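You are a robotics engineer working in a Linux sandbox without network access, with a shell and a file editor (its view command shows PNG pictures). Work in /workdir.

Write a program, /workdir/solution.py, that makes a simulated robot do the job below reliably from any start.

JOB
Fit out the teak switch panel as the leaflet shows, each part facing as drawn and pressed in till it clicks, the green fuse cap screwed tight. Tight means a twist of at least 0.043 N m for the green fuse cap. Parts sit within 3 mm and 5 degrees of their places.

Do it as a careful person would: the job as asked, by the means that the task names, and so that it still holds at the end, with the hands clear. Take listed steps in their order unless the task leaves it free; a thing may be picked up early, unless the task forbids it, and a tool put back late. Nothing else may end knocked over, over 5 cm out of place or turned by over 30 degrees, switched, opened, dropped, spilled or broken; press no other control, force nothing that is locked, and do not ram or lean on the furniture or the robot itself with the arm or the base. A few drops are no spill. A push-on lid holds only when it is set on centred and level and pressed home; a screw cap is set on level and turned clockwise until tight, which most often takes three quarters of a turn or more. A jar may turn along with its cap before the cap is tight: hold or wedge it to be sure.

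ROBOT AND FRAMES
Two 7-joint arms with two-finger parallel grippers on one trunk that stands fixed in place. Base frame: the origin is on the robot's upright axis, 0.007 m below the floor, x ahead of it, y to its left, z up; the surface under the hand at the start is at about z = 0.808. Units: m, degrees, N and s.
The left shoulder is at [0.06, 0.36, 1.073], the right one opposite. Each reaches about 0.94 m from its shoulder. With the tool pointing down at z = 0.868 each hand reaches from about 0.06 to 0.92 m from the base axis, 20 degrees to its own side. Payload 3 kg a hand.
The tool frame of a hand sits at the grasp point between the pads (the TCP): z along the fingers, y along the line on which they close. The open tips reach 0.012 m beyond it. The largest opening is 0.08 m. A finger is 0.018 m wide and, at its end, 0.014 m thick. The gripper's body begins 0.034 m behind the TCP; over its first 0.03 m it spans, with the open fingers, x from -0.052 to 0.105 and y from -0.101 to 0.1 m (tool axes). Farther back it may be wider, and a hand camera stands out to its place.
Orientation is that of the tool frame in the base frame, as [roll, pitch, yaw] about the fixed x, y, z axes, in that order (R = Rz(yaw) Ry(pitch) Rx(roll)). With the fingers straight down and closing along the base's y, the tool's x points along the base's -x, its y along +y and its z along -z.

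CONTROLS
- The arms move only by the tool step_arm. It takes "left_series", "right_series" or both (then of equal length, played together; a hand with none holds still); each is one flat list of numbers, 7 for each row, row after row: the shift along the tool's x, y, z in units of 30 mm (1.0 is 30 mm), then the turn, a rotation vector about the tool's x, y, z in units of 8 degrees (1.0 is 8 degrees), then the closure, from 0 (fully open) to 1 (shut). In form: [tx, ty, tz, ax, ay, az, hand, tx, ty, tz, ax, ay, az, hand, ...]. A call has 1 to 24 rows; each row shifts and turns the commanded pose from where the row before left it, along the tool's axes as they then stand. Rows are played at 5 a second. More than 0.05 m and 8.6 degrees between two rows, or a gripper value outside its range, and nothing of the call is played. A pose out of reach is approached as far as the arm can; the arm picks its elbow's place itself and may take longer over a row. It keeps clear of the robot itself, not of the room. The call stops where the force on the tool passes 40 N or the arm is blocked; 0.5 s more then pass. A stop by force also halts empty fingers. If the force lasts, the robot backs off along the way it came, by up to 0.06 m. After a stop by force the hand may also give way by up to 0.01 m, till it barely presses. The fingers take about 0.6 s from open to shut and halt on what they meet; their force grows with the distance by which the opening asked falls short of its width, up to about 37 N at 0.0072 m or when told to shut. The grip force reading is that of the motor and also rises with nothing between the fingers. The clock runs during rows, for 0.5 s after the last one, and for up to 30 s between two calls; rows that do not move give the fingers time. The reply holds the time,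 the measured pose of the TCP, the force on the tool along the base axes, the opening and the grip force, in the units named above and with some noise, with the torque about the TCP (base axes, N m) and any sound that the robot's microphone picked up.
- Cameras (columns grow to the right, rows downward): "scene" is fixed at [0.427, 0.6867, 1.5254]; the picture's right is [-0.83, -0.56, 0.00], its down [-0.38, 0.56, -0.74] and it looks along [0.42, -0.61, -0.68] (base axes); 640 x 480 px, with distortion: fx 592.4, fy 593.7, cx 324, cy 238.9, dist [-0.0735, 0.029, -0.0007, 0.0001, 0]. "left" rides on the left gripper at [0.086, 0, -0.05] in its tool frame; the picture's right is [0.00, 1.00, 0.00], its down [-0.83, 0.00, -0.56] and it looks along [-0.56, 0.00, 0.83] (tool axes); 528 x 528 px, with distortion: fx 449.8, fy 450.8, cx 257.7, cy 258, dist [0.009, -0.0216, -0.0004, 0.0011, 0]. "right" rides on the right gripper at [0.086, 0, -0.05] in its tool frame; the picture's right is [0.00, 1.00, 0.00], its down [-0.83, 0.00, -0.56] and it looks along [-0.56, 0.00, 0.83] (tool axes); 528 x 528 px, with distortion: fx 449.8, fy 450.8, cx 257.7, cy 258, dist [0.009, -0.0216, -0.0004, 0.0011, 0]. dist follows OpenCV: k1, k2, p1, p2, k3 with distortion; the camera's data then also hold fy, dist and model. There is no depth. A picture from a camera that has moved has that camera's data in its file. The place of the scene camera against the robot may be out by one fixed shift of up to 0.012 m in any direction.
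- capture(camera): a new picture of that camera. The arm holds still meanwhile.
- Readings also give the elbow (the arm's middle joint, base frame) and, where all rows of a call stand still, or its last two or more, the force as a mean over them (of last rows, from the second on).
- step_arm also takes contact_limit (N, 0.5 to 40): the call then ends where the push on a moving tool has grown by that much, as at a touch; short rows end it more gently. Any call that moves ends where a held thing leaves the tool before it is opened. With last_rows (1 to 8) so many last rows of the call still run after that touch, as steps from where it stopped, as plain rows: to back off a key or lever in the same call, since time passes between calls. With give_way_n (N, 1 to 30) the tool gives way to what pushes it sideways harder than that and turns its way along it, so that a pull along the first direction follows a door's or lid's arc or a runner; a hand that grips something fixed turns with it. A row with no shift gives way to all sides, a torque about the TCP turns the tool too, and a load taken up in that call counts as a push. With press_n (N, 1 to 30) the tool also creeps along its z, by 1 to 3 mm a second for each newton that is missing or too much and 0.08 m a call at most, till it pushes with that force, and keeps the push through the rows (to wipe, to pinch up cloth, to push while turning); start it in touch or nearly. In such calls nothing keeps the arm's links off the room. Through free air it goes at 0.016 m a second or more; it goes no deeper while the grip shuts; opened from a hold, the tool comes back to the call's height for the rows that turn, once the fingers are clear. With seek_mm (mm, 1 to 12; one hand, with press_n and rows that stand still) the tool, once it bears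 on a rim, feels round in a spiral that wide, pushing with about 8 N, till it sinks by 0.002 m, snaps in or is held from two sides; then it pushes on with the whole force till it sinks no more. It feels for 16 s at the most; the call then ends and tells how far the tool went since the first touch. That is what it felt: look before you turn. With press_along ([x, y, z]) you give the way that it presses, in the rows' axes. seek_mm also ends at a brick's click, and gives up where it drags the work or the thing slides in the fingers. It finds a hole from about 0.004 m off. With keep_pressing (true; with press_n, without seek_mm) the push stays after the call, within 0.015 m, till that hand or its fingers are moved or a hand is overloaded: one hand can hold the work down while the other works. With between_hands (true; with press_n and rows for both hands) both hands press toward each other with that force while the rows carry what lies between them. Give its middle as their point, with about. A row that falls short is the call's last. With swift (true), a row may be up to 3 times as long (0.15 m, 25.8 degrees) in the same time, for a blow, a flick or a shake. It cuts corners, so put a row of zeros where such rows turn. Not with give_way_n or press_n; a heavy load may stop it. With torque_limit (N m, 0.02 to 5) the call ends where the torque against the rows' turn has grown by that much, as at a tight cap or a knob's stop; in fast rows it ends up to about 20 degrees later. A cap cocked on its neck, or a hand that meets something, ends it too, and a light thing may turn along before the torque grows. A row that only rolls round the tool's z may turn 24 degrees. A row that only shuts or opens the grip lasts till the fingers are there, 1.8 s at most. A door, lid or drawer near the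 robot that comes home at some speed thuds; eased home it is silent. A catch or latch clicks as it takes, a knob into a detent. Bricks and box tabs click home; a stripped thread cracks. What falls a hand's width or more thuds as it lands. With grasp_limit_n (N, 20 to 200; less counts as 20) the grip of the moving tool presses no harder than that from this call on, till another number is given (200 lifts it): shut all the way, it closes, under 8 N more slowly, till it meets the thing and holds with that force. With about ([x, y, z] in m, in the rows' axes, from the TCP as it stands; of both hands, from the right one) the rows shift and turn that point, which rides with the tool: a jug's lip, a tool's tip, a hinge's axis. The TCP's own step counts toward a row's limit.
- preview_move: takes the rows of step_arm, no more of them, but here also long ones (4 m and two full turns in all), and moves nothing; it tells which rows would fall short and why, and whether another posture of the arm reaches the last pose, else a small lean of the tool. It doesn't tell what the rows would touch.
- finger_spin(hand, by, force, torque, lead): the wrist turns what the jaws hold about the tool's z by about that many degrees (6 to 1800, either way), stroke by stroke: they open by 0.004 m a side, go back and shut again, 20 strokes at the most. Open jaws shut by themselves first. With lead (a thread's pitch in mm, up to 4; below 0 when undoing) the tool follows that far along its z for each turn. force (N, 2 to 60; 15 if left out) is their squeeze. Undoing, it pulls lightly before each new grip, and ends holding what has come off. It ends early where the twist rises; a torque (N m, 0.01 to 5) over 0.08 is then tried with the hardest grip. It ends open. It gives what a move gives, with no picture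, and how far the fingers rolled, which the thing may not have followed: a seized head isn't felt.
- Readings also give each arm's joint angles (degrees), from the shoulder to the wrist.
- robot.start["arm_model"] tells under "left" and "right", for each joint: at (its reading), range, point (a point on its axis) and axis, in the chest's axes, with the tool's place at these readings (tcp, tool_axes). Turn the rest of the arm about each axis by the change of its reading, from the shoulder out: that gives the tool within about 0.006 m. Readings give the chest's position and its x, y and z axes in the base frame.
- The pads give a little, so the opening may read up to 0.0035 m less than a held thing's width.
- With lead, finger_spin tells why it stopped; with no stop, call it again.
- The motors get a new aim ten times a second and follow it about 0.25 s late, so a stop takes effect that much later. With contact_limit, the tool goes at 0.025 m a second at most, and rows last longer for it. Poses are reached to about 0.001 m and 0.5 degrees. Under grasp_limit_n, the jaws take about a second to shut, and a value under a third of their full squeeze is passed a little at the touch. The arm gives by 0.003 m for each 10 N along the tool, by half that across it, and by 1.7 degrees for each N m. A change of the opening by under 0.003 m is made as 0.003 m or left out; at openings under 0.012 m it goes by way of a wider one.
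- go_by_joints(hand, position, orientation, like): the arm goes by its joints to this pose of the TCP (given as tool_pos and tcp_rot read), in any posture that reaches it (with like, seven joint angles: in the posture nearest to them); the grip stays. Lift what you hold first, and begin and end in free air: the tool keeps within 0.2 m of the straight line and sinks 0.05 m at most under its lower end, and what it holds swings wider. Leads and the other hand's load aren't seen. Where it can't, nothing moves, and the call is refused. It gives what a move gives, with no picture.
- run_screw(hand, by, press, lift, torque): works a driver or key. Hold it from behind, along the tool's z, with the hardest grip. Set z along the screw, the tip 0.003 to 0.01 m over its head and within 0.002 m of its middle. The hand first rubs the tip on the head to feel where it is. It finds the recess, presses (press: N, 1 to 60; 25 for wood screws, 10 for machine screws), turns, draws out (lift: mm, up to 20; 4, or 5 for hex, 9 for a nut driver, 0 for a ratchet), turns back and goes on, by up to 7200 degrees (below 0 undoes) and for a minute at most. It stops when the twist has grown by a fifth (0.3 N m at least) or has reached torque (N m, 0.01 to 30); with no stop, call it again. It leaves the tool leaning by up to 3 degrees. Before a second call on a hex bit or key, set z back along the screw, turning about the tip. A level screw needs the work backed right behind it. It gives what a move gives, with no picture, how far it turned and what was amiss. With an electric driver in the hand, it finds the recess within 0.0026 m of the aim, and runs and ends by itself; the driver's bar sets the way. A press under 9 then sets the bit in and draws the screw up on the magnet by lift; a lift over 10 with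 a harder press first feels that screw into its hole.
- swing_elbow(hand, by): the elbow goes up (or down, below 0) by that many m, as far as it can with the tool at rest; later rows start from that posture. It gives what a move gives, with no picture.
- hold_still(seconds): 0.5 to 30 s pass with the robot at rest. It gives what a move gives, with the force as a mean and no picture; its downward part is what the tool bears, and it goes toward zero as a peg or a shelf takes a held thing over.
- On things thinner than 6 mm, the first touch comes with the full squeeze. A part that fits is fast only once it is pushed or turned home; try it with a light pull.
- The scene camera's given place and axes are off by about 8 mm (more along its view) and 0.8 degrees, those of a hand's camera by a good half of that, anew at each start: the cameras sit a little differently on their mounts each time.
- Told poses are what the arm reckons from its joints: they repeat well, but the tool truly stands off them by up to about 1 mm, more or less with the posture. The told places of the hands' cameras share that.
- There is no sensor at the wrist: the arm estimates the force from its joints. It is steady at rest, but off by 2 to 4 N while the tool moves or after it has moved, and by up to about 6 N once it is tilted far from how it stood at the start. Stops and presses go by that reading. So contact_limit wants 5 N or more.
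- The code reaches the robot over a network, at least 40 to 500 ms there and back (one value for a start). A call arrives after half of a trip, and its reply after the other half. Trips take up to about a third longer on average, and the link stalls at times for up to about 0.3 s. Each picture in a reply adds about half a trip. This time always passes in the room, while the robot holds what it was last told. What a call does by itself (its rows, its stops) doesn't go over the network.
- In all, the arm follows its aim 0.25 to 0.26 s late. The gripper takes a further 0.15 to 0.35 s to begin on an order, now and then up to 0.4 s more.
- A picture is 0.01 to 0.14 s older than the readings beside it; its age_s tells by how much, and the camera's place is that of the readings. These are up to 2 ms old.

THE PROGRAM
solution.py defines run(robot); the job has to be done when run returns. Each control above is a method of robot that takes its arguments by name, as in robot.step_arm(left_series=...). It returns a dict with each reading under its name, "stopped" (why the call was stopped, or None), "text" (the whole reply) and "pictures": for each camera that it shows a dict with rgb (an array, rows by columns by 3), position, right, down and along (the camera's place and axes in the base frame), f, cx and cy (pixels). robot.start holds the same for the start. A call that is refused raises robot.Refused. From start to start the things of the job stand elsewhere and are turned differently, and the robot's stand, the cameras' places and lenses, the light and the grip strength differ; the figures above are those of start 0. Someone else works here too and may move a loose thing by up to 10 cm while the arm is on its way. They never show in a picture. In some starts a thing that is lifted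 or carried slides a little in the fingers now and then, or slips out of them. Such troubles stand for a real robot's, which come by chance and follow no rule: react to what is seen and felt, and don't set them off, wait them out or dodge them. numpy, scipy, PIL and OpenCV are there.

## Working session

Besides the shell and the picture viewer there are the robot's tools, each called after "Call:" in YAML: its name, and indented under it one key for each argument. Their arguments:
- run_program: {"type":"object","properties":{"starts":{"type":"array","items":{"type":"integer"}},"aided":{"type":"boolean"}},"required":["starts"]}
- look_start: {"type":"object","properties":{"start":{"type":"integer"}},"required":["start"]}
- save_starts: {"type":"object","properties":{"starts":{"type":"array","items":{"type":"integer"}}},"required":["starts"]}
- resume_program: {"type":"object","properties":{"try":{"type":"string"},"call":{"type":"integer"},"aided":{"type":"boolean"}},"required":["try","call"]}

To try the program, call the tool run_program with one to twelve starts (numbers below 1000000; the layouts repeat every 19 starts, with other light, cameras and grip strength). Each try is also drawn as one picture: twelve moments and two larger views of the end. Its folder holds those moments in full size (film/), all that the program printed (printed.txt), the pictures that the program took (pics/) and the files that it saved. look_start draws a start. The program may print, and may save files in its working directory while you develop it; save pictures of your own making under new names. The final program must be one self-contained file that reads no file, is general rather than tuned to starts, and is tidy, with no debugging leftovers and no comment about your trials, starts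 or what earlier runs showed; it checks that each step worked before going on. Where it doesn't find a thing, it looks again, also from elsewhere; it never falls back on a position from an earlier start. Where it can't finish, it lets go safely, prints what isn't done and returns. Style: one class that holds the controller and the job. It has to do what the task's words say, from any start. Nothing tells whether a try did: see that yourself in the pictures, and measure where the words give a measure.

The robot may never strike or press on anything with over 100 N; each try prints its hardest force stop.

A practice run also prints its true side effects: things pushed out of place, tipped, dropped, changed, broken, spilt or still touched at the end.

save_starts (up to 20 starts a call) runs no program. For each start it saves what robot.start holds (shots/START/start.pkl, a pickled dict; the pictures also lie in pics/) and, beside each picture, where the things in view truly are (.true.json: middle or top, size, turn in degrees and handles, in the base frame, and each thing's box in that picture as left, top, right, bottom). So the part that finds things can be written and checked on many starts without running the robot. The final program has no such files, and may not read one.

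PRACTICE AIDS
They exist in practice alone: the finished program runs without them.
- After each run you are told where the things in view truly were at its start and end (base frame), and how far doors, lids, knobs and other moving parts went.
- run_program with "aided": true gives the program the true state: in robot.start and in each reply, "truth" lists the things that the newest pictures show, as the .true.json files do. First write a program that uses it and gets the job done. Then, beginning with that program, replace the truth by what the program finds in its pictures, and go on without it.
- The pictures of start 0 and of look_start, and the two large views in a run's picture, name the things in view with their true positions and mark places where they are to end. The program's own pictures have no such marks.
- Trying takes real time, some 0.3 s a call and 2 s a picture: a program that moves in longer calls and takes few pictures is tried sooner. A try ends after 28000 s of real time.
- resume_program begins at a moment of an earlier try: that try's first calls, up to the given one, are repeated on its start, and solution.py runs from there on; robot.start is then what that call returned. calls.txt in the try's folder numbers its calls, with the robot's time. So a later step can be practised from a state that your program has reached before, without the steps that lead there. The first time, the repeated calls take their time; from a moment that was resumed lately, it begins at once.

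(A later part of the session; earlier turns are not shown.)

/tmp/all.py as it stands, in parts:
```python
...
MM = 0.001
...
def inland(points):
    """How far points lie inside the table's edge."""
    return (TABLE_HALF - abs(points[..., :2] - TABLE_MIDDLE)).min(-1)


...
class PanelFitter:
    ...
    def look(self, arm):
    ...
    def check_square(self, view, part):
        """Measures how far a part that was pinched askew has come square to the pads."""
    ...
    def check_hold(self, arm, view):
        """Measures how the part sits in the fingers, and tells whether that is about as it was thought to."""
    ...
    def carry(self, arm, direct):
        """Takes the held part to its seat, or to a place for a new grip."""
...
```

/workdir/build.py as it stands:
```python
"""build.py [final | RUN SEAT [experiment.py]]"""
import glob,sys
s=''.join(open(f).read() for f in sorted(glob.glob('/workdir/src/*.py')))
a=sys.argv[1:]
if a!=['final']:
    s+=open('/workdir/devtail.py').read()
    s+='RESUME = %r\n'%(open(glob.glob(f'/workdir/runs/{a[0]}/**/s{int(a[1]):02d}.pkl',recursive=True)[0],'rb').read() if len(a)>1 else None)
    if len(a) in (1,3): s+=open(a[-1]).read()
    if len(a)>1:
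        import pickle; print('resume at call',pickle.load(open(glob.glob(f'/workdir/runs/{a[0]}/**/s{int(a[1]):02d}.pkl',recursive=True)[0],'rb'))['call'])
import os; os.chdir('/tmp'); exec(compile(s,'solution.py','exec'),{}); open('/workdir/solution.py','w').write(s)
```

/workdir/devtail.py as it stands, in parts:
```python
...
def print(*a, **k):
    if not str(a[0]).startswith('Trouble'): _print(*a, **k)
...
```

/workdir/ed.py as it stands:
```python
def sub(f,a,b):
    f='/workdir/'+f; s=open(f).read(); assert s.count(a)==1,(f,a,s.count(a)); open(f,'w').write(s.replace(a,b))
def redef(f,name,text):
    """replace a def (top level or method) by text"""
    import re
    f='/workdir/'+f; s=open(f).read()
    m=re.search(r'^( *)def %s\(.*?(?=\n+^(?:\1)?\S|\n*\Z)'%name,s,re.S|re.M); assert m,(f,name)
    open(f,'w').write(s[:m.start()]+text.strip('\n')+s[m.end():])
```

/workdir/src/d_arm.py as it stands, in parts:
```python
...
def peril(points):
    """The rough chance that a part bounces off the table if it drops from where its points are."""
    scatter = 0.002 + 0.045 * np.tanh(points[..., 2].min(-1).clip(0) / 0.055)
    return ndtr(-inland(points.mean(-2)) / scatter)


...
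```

View /workdir/runs/046_start86/film.png

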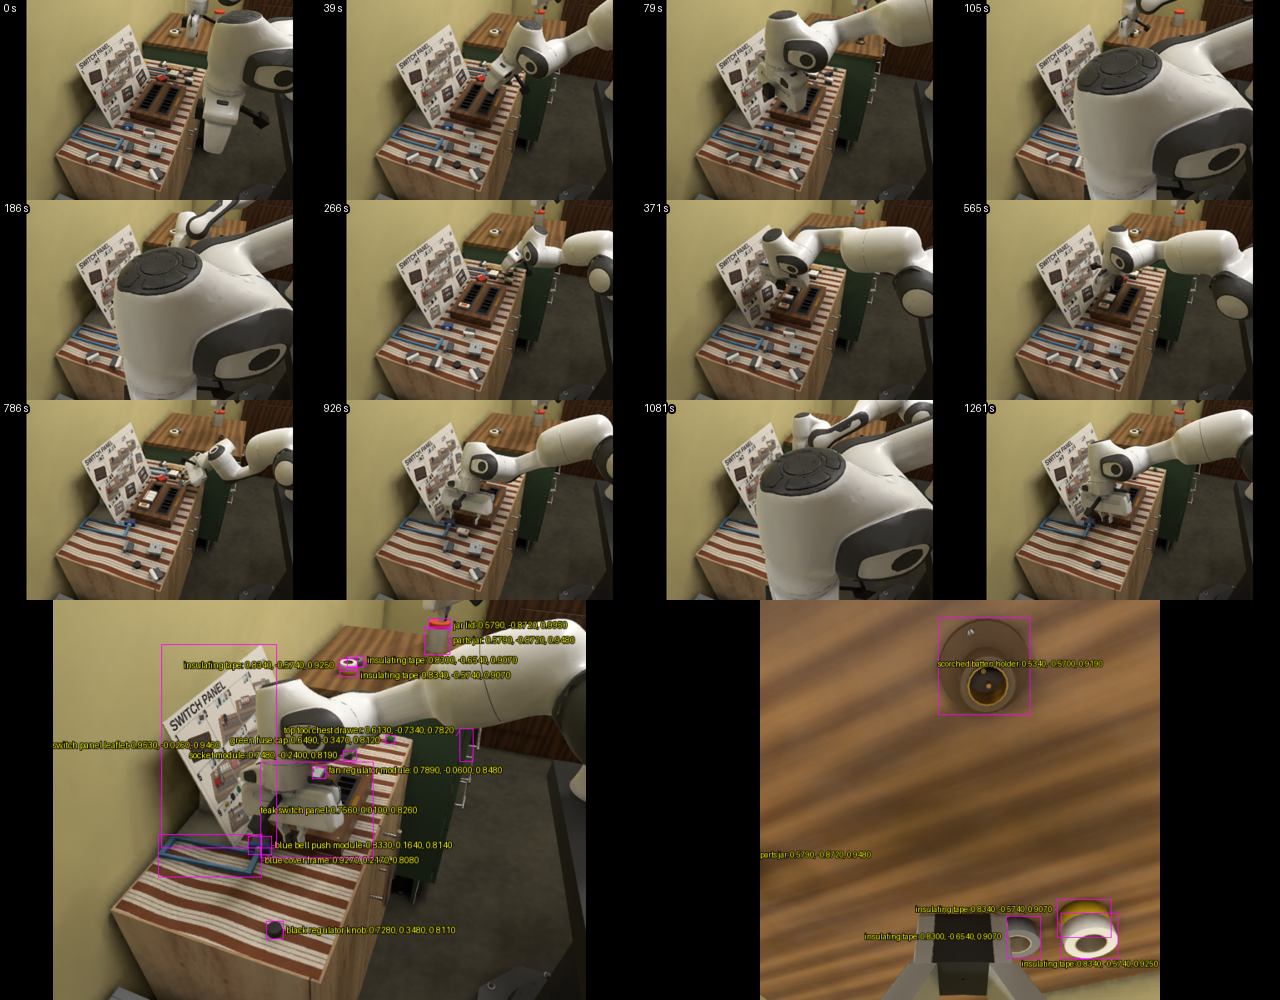

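```bash
cd /workdir && cat > x_carry.py <<'E'
def experiment(J):
    arm = next(a for a in J.arms if a.held)
    view = J.look(arm)
    J.check_square(view, arm.held); J.check_hold(arm, view)
    arm.opening = arm.held.width - 7.5 * MM
    J.carry(arm, True)
E
python build.py 045_start86 50 x_carry.py
```

```text
resume at call 624
```

Call:
resume_program:
  try: "045_start86"
  call: 624

```text
start 86: the program ran to its end; ended at 1284 s after 15 calls; force stops 0; side effects: none; picture: runs/047_start86/film.png
truly, at the start (base frame, m): pilot lamp module middle [0.723, -0.15, 0.814], turned -126.0 degrees; fuse holder module middle [0.674, -0.279, 0.814], turned -31.0 degrees; white switch module middle [0.735, 0.197, 0.814], turned -88.0 degrees; white switch module middle [0.896, 0.366, 0.814], turned -39.0 degrees; white switch module middle [0.652, 0.368, 0.814], turned -135.0 degrees; white switch module middle [0.8, 0.365, 0.814], turned 5.0 degrees; fan regulator module middle [0.684, 0.276, 0.824], turned -175.0 degrees; red main switch module middle [0.799, -0.172, 0.821], turned -126.0 degrees; grey blank module middle [0.787, 0.287, 0.814], turned -172.0 degrees; white switch module middle [0.657, -0.204, 0.821], turned -100.0 degrees; socket module middle [0.748, -0.24, 0.819], turned -95.0 degrees; white switch module middle [0.842, -0.345, 0.814], turned -3.0 degrees; blue bell push module middle [0.834, 0.185, 0.814], turned -79.0 degrees; blue cover frame middle [0.928, 0.278, 0.808], turned -1.0 degrees; blue cover frame middle [0.899, -0.255, 0.808], turned -3.0 degrees; green fuse cap middle [0.649, -0.347, 0.812], turned 162.0 degrees
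truly, at the end (base frame, m): pilot lamp module middle [0.796, 0.089, 0.845], turned -93.0 degrees; fuse holder module middle [0.795, 0.066, 0.844], turned 87.0 degrees; white switch module middle [0.793, 0.02, 0.846], turned -93.0 degrees; white switch module middle [0.791, -0.026, 0.846], turned -93.0 degrees; white switch module middle [0.708, 0.024, 0.853], turned -92.0 degrees; white switch module middle [0.792, -0.003, 0.846], turned -93.0 degrees; fan regulator module middle [0.789, -0.061, 0.848], turned -93.0 degrees; red main switch module middle [0.711, 0.081, 0.845], turned -93.0 degrees; grey blank module middle [0.709, 0.047, 0.844], turned -93.0 degrees; white switch module middle [0.794, 0.043, 0.846], turned -93.0 degrees; blue bell push module middle [0.833, 0.164, 0.814], turned -80.0 degrees; blue cover frame middle [0.927, 0.217, 0.808], turned 2.0 degrees; black regulator knob middle [0.728, 0.348, 0.811], turned 69.0 degrees; teak switch panel middle [0.756, 0.01, 0.826], turned -93.0 degrees; scorched batten holder middle [0.534, -0.57, 0.919], turned -3.0 degrees; switch panel leaflet middle [0.953, -0.026, 0.946], turned -91.0 degrees
fitted 9 calls 639 cpu 7
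```

```bash
cd /workdir && cat runs/047_start86/log.txt | cut -c1-200; ls runs/047_start86; sed -n 1,97p src/d_arm.py
```

```text
hold #625 [-0.1  0.3 -0.1 -0.4  0.   0.2] sup 0.64 op 44.2 
 hold #629 [ 0.1 -0.1  0.  -0.3  0.   0.1] sup 0.62 op 44.2 
 sight panel [0.17, -0.17, 0.27, -0.12, -0.07, -0.01] sup 0.40
 insert #629 30
  #630  l CL [707.2  13.6 884.8] F [1.5 0.7 0.3] op 44.2 
  steer #636 [707.1  13.  884.6] [-0.27, 0.38, -0.4, 0.11, 0.04, -0.17]
  #637  l CL [707.3  12.9 866.7] F [0.2 1.2 4.8] op 44.2 
calls.txt
film
film.png
log.txt
o0625_hold.jpg
o0629_hold.jpg
o0629_sight.jpg
pics
printed.txt
s99.pkl
solution.py
v0625.pkl
v0629.pkl
# The arms and hands.

DOWN = np.diag([-1.0, 1.0, -1.0, 1.0])
UP = np.array([0, 0, 1])
OPEN = 0.08
REACH = 0.95
TWIST = 0.065
ATTEMPTS = 12
PLAY = 9 * MM
# How the closing fingers may turn a part and push it aside, and what that costs:
# not at all, on the level, or tipping it.
NUDGES = ([(np.eye(4), 0, 0)],
          [(turn("z", twist), aside * MM, 2 * abs(twist) ** 0.5 + abs(aside) / 2)
           for twist in (0, -15, 15, -30, 30) for aside in (0, -6, 6, -12, 12)],
          [(lean(tip, toward) @ turn("z", twist), 0, (tip + abs(twist)) / 4)
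           for tip in (15, 35) for toward in range(0, 360, 60) for twist in (-25, 0, 25)])
PAD_MIDDLE, PAD_HALF = np.array([0, 2.5]) * MM, np.array([6.5, 7]) * MM
UPPER_ARM, FOREARM, FOREARM_CRANK, WRIST_OFFSET, TOOL_LENGTH = 0.3266, 0.3928, 0.2116, 0.088, 0.207
FINGER = shape(prism("black", rectangle(19, 15.5, 0, 7.6), -8, 12.3),
               prism("white", rectangle(21, 22, 0, 16), -40, -8), step=10)


def lattice(xs, ys, zs):
    return np.array(list(itertools.product(xs, ys, zs))) * MM


def girdle(width, thickness, z, count):
    """Points round a finger, so many to a side."""
    corners = lifted(rectangle(width, thickness, 0, thickness / 2), z)
    return np.linspace(corners, np.roll(corners, 1, 0), count, endpoint=False).reshape(-1, 3)


FINGER_POINTS = np.vstack([lattice((-7, 0, 7), (0, 5, 10), [12]),
                           *(girdle(18, 14, z, 4) for z in (9, 4, -1)),
                           girdle(19, 16, -6, 4), girdle(20, 19, -11, 4), girdle(21, 23, -17, 3),
                           girdle(21, 26, -24, 2), girdle(21, 26, -33, 2)])
BODY_POINTS = np.vstack([lattice((-19, 0, 19), np.linspace(-101, 101, 13), [-34]),
                         lattice((-22, 22), np.linspace(-102, 102, 12), [-46]),
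                         lattice((-26, 26), np.linspace(-103, 103, 11), [-60]),
                         lattice((-32, 32), np.linspace(-104, 104, 11), (-85, -105)),
                         lattice((-18, 18), (-95, -70, 70, 95), [-130]),
                         lattice([96], (-14, 0, 14), [-44]),
                         lattice((86, 102), (-14, 0, 14), [-51]),
                         lattice((77, 108), (-14, 0, 14), [-59]),
                         lattice((92, 110), (-14, 0, 14), [-78]),
                         lattice((45, 62), [0], [-70]),
                         lattice((-52.5, -38), (-17, 0, 17), (-45, -63, -81)),
                         *(lifted(circle(96), z)[::2] for z in (-115, -150, -185, -220))])
BALL_POINTS = 0.055 * unit(lattice((-1, 0, 1), (-1, 0, 1), (-1.5, -0.3)))
MARGINS = np.array([1.2, 3, 7, 14]) * MM
BARRED, HIT = 20, 500
NEARNESS_COSTS = {"fingers": (HIT, 0.6, 0.2, 0), "body": (HIT, HIT, 2, 0.5), "wrist": (HIT, HIT, BARRED, 2),
                  "load": (HIT, BARRED, 5, 1)}


def posture(arm, poses):
    """How the arm stands, elbow up, at each tool pose, and how near to its limits that is.

    Where the forearm would have to roll far, the wrist may bend backward instead and hang under the hand.
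    """
    z = poses[:, :3, 2]
    flange = poses[:, :3, 3] - TOOL_LENGTH * z
    back = arm.shoulder - flange + [0, 0, 0.05]
    for _ in range(7):
        side = across(back, z)
        wrist = flange + WRIST_OFFSET * side
        length = np.linalg.norm(arm.shoulder - wrist, axis=1, keepdims=True)
        line = (arm.shoulder - wrist) / length
        cosine = (FOREARM ** 2 + length ** 2 - UPPER_ARM ** 2) / (2 * FOREARM * length)
        rise = np.arccos(np.clip(cosine, -1, 1)) + FOREARM_CRANK
        back = np.cos(rise) * line + np.sin(rise) * across(UP, line)
    spare = UPPER_ARM + FOREARM - length[:, 0]
    bend = between(-back, z)
    roll = between(across(z, back), across(line, back))
    spin = (arm.side * heading(np.einsum("nk,nkj->jn", side, poses[:, :3, :2])) + 225) % 360 - 180
    leeway = np.array([(spare - 0.005) / 0.025, (bend - 12) / 20, (150 - roll) / 50, (158 - abs(spin)) / 30])
    under = np.where(roll[:, None] > 90, across(-UP, z), side)
    knuckles = [flange + WRIST_OFFSET * way + aside * np.cross(way, z)
                for way in (side, under) for aside in (-0.05, 0, 0.05)]
    return Record(leeway=leeway, spin=spin, knuckles=np.stack(knuckles, 1))


def lean_and_yaw(pose):
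    z = pose[:3, 2]
    swing = lean(between(z, -UP), heading(z))
    return rotvec(swing[:3, :3]), heading(-(swing.T @ pose)[:, 0])


def straight(start, goal, stride=0.04, sweep=7.5):
    """Evenly spaced poses after start, up to goal."""
    count = int(max(distance(start, goal) / stride, angle(start, goal) / sweep)) + 1
    spin = rotvec(start[:3, :3].T @ goal[:3, :3])
    way = goal[:3, 3] - start[:3, 3]
    return [shift(*way * t) @ start @ nudge(np.r_[0, 0, 0, spin * t])
            for t in np.arange(1, count + 1) / count]
```

```bash
cd /workdir && sed -n 110,228p src/d_arm.py; python - <<'E'
import cv2,glob,numpy as np
fs=sorted(glob.glob('/workdir/runs/047_start86/o*hold.jpg'))
cv2.imwrite('/tmp/a.png',np.hstack([cv2.imread(f) for f in fs]))
E
```

```text
def rows(poses, opening):
    """The series for step_arm that leads from the first pose through the others."""
    steps = [inverse(start) @ goal for start, goal in zip(poses, poses[1:])]
    return np.ravel([[*step[:3, 3] / 0.03, *np.degrees(rotvec(step[:3, :3])) / 8, 1 - opening / OPEN]
                     for step in steps]).tolist()


# The opening and the height at which fingertips press a part that is not pressed at its highest point.
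PRESS_SPOTS = {"regulator": (14, 11), "bell push": (20, 11), "cover frame": (50, 9.8)}

# Where the left hand's camera is aimed on the table, and the tool's yaw and lean; the right hand mirrors it.
OUTLOOKS = (np.array([(0.07, 0.29, -170, 32), (0.07, 0.27, -70, 12), (-0.07, 0.05, -30, -5),
                      (0.15, 0.3, 0, 0), (0.05, 0.33, 60, 5), (-0.04, 0.3, 0, -15)]),
            np.array([(-0.1, 0.22, 70, 0), (-0.1, 0.03, -90, 0), (-0.07, 0.08, -170, 50),
                      (0.11, 0.03, -100, 5), (0.06, 0.07, 0, 12), (0.17, 0.25, 50, 20)]))


def grips(name):
    """Where a part can be pinched: the axis of closing, the size and middle of that box, and a cost."""
    if name == "cover frame":
        return [("x", (60, 16, 9.8), (0, y, 4.9), abs(y) / 50) for y in range(-90, 91, 15)]
    if name == "socket guard":
        return [("x", (11.2, 21.2, 13), (0, 0, 8.7), 0), ("y", (11.2, 21.2, 13), (0, 0, 8.7), 0.3),
                ("y", (22, 32, 2), (0, 0, 1), 3)]
    if name == "knob":
        return [("x", (26, 0, 15.5), (0, 0, 8), 0)]
    if name == "fuse cap":
        return [("x", (18, 0, 15.5), (0, 0, 8), 0), ("z", (4, 4, 23.4), (0, 0, 4.1), 4)]
    width, top = 45 if name in WIDE else 22, min(SHAPES[name].high[2] / MM, 14)
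    return [("x", (45, width, 11), (0, 0, 5.5), 0), ("y", (45, width, 11), (0, 0, 5.5), 0.3),
            ("x", (38, width - 4, 22), (0, 0, -11), 1), ("z", (38, width - 4, 22 + top), (0, 0, top / 2 - 11), 3)]


@functools.cache
def grasps(name):
    """Tool poses in a part's frame, with the width of each and a cost that grows as the pads touch less."""
    def gap(points):
        return min(depth(hull, points).min() for hull in SHAPES[name].hulls)

    closing = {"x": turn("z", 90) @ DOWN, "y": DOWN, "z": turn("x", 90)}
    shifts, bites = np.arange(-7, 8, 3.5), (4.5, 7, 9, 11.5, 14, 17.5, 22)
    if name == "fuse cap":
        shifts, bites = np.arange(-9, 10, 1.5), np.arange(4.5, 16, 1.25)
    found = []
    for axis, size, middle, cost in grips(name):
        width = size["xyz".index(axis)] * MM
        box = lattice(*(m + s * np.linspace(-0.47, 0.47, 1 if a == axis else 21)
                        for a, m, s in zip("xyz", middle, size)))
        fingers = finger_points(np.array([width + 3 * MM]))[0]
        flips = (0, 180) if TURNS_ALIKE[name] == 1 or axis == "z" else (0,)
        pitches = range(0, 360 // TURNS_ALIKE[name], 10) if axis == "z" else (*range(0, 360, 10), -55, -35, 35, 55)
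        options = []
        for pitch, flip, x, bite in itertools.product(pitches, flips, shifts, bites):
            centred = shift(*np.array(middle) * MM) @ closing[axis] @ turn("y", pitch) @ turn("z", flip)
            nearest = apply(inverse(centred), box)[:, 2].min()
            grasp = centred @ shift(x * MM, 0, nearest + (bite - 12) * MM)
            touch = apply(inverse(grasp), box)[:, ::2] - PAD_MIDDLE
            touch = touch[(abs(touch) < PAD_HALF).all(1)]
            if len(touch) and gap(apply(grasp, fingers)) > 0.5 * MM:
                fault = 80 * np.linalg.norm(touch.mean(0)) + abs(x) / 37
                fault += 1.5 * (gap(apply(shift(z=-2.5 * MM) @ grasp, fingers)) < 0)
                options.append((grasp, np.linalg.norm(touch.std(0)), fault))
        broadest = max(breadth for _, breadth, _ in options)
        found += [(grasp, width, cost + (broadest / breadth) ** 2 - 1 + fault)
                  for grasp, breadth, fault in options if breadth > 0.36 * broadest]
    return [np.array(column) for column in zip(*found)]


def opening_for(tools, corners):
    """How far the fingers have to open to pass a part's corners."""
    closing = tools[..., :3, 1]
    sideways = closing @ corners.T - (closing * tools[..., :3, 3]).sum(-1, keepdims=True)
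    return 2 * abs(sideways).max(-1) + PLAY


def caught(tools, points):
    """How wide a stretch of a part's points lies in the way of the closing fingers."""
    x, y, z = np.moveaxis(apply_each(np.linalg.inv(tools), points), -1, 0)
    swept = (abs(x) < 9 * MM) & (z < 11 * MM)
    return y.max(1, where=swept, initial=0) - y.min(1, where=swept, initial=0)


def fingertips(yaws, steepest):
    """Tool poses in which the fingertips rest on the origin from above."""
    return np.array([shift(z=4 * MM) @ turn("z", yaw) @ DOWN @ turn("y", pitch)
                     @ shift(5 * MM * np.sign(pitch), 0, -8 * MM)
                     for yaw in yaws for pitch in range(-steepest, steepest + 1, 10)])


def finger_points(openings):
    one = FINGER_POINTS + openings[:, None, None] * [0, 0.5, 0]
    return np.concatenate([one, one * [1, -1, 1]], 1)


# Reliefs: maps of how high things stand, in the table's frame, one for each of the margins.

CELL, CORNER, CELLS = 1.5 * MM, np.array([-0.3, -0.54]), (440, 720)


@functools.cache
def relief_cells():
    return (np.moveaxis(np.indices(CELLS), 0, -1) + 0.5) * CELL + CORNER


def raise_relief(relief, form, pose):
    corners = apply(pose, form.corners)[:, :2] - CORNER
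    low, high = (np.clip(c / CELL, 0, CELLS).astype(int) for c in (corners.min(0) - 0.025, corners.max(0) + 0.025))
    window = np.s_[low[0]:high[0], low[1]:high[1]]
    cells = relief_cells()[window]
    for hull in form.hulls:
        planes = hull @ inverse(pose)
        up = np.where(abs(planes[:, 2]) < 1e-6, 1e-6, planes[:, 2])
        outside = cells @ planes[:, :2].T + planes[:, 3]
        for layer, margin in zip(relief, MARGINS):
            heights = (margin - outside) / up
            top, bottom = heights[..., up > 0].min(-1), heights[..., up < 0].max(-1)
            layer[window] = np.maximum(layer[window], np.where(top > bottom, top, -1))
```

```bash
cd /workdir && rm -f x_carry.py runs/045_start86/s50.pkl; ls /tmp/carry_*.pkl | wc -l; cp -r src src_045; cat > t_route2.py <<'E'
"""judges routes by a fixed, wider-tailed bounce model"""
import t_route
from t_route import *
def risk(points):
    s=0.002+0.045*np.tanh(points[...,2].min(-1).clip(0)/0.055); d=inland(points.mean(-2))
    return .7*ndtr(-d/(.8*s))+.3*ndtr(-d/(2*s))
t_route.risk=risk
if __name__=='__main__':
    from multiprocessing import Pool
    cv2.setNumThreads(1); ns=list(map(int,sys.argv[1:])) or range(19)
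    A=sum(Pool(2).map(go,ns,1),[])
    B=np.array([a[3:7] for a in A if a[3]<1]); print(len(A),len(B),'mean of max %.4f, mean of mean %.4f, rows %.0f, secs %.1f'%tuple(B.mean(0)),'pcts',np.percentile(B[:,0],[25,50,75,90]))
E
time python t_route2.py
```

```text
19
496 496 mean of max 0.0349, mean of mean 0.0126, rows 30, secs 0.6 pcts [0.023 0.032 0.039 0.056]
real	2m45.739s
user	5m15.878s
sys	0m5.120s
```

```bash
cd /workdir && python - <<'E'
from ed import *
sub('src/d_arm.py',"    return ndtr(-inland(points.mean(-2)) / scatter)\n","    room = inland(points.mean(-2)) / scatter\n    return 0.7 * ndtr(-room / 0.8) + 0.3 * ndtr(-room / 2)\n")
E
time python t_route2.py
```

```text
496 496 mean of max 0.0341, mean of mean 0.0105, rows 31, secs 1.1 pcts [0.02  0.032 0.039 0.059]
real	4m48.112s
user	9m4.590s
sys	0m8.347s
```

```bash
cd /workdir && cp src_045/d_arm.py src/d_arm.py && diff -r src src_045 && python build.py final && python lint.py && awk 'length>120' solution.py | wc -l && grep -n -i -E 'open\(|pickle|truth|sleep|import ' solution.py; md5sum solution.py; cp solution.py final_b.py; sed -n 1,30p solution.py
```

```text
blank? 259 1 # The leaflet: the two rows from left to right, th
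blank 530 0     def poses(v):
blank 620 0     def layer(level):
blank 633 0     def plan(paint, level):
blank 940 0     def gap(points):
[(25, '# Rigid motions, as 4 x 4 matrices.'), (99, "# Shapes, drawn in millimetres. A part's z points out of the panel and its x to the far si"), (100, '# its origin lies on the face that bears on the seat.'), (206, '# Lightness, redness and blueness of an upward face, as logarithms against the cream of th'), (207, '# cloth, and then the spread of each.'), (259, '# The leaflet: the two rows from left to right, the far row first.'), (343, '# Pictures.'), (795, '# The arms and hands.'), (804, '# How the closing fingers may turn a part and push it aside, and what that costs:'), (805, '# not at all, on the level, or tipping it.'), (911, '# The opening and the height at which fingertips press a part that is not pressed at its h'), (914, "# Where the left hand's camera is aimed on the table, and the tool's yaw and lean; the rig"), (998, "# Reliefs: maps of how high things stand, in the table's frame, one for each of the margin"), (1082, '# Moving.'), (1295, '# Looking.'), (1611, '# Planning.'), (1800, '# Handling parts.'), (2011, '# The job.')]
0
8:import functools
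9:import itertools
10:from collections import Counter
11:from types import SimpleNamespace as Record
13:import cv2
14:import numpy as np
15:from scipy.ndimage import maximum_filter
16:from scipy.optimize import least_squares, linear_sum_assignment
17:from scipy.spatial import ConvexHull
18:from scipy.spatial.transform import Rotation
19:from scipy.special import ndtr
141424ce715ea178ad189710d128781f  solution.py
"""Fits out the teak switch panel as its leaflet shows.

The hand cameras are calibrated on the panel, and the loose parts are found by fitting their shapes
to pictures. In the leaflet's order, each part is picked up, set down for a new grip where it lies
the wrong way, measured in the fingers, fed into its seat and pressed till it clicks. The fuse cap
is screwed down last.
"""
import functools
import itertools
from collections import Counter
from types import SimpleNamespace as Record

import cv2
import numpy as np
from scipy.ndimage import maximum_filter
from scipy.optimize import least_squares, linear_sum_assignment
from scipy.spatial import ConvexHull
from scipy.spatial.transform import Rotation
from scipy.special import ndtr

MM = 0.001
UNITS = np.r_[np.full(3, MM), np.full(3, np.radians(1))]


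# Rigid motions, as 4 x 4 matrices.

def shift(x=0.0, y=0.0, z=0.0):
    T = np.eye(4)
    T[:3, 3] = x, y, z
    return T
```

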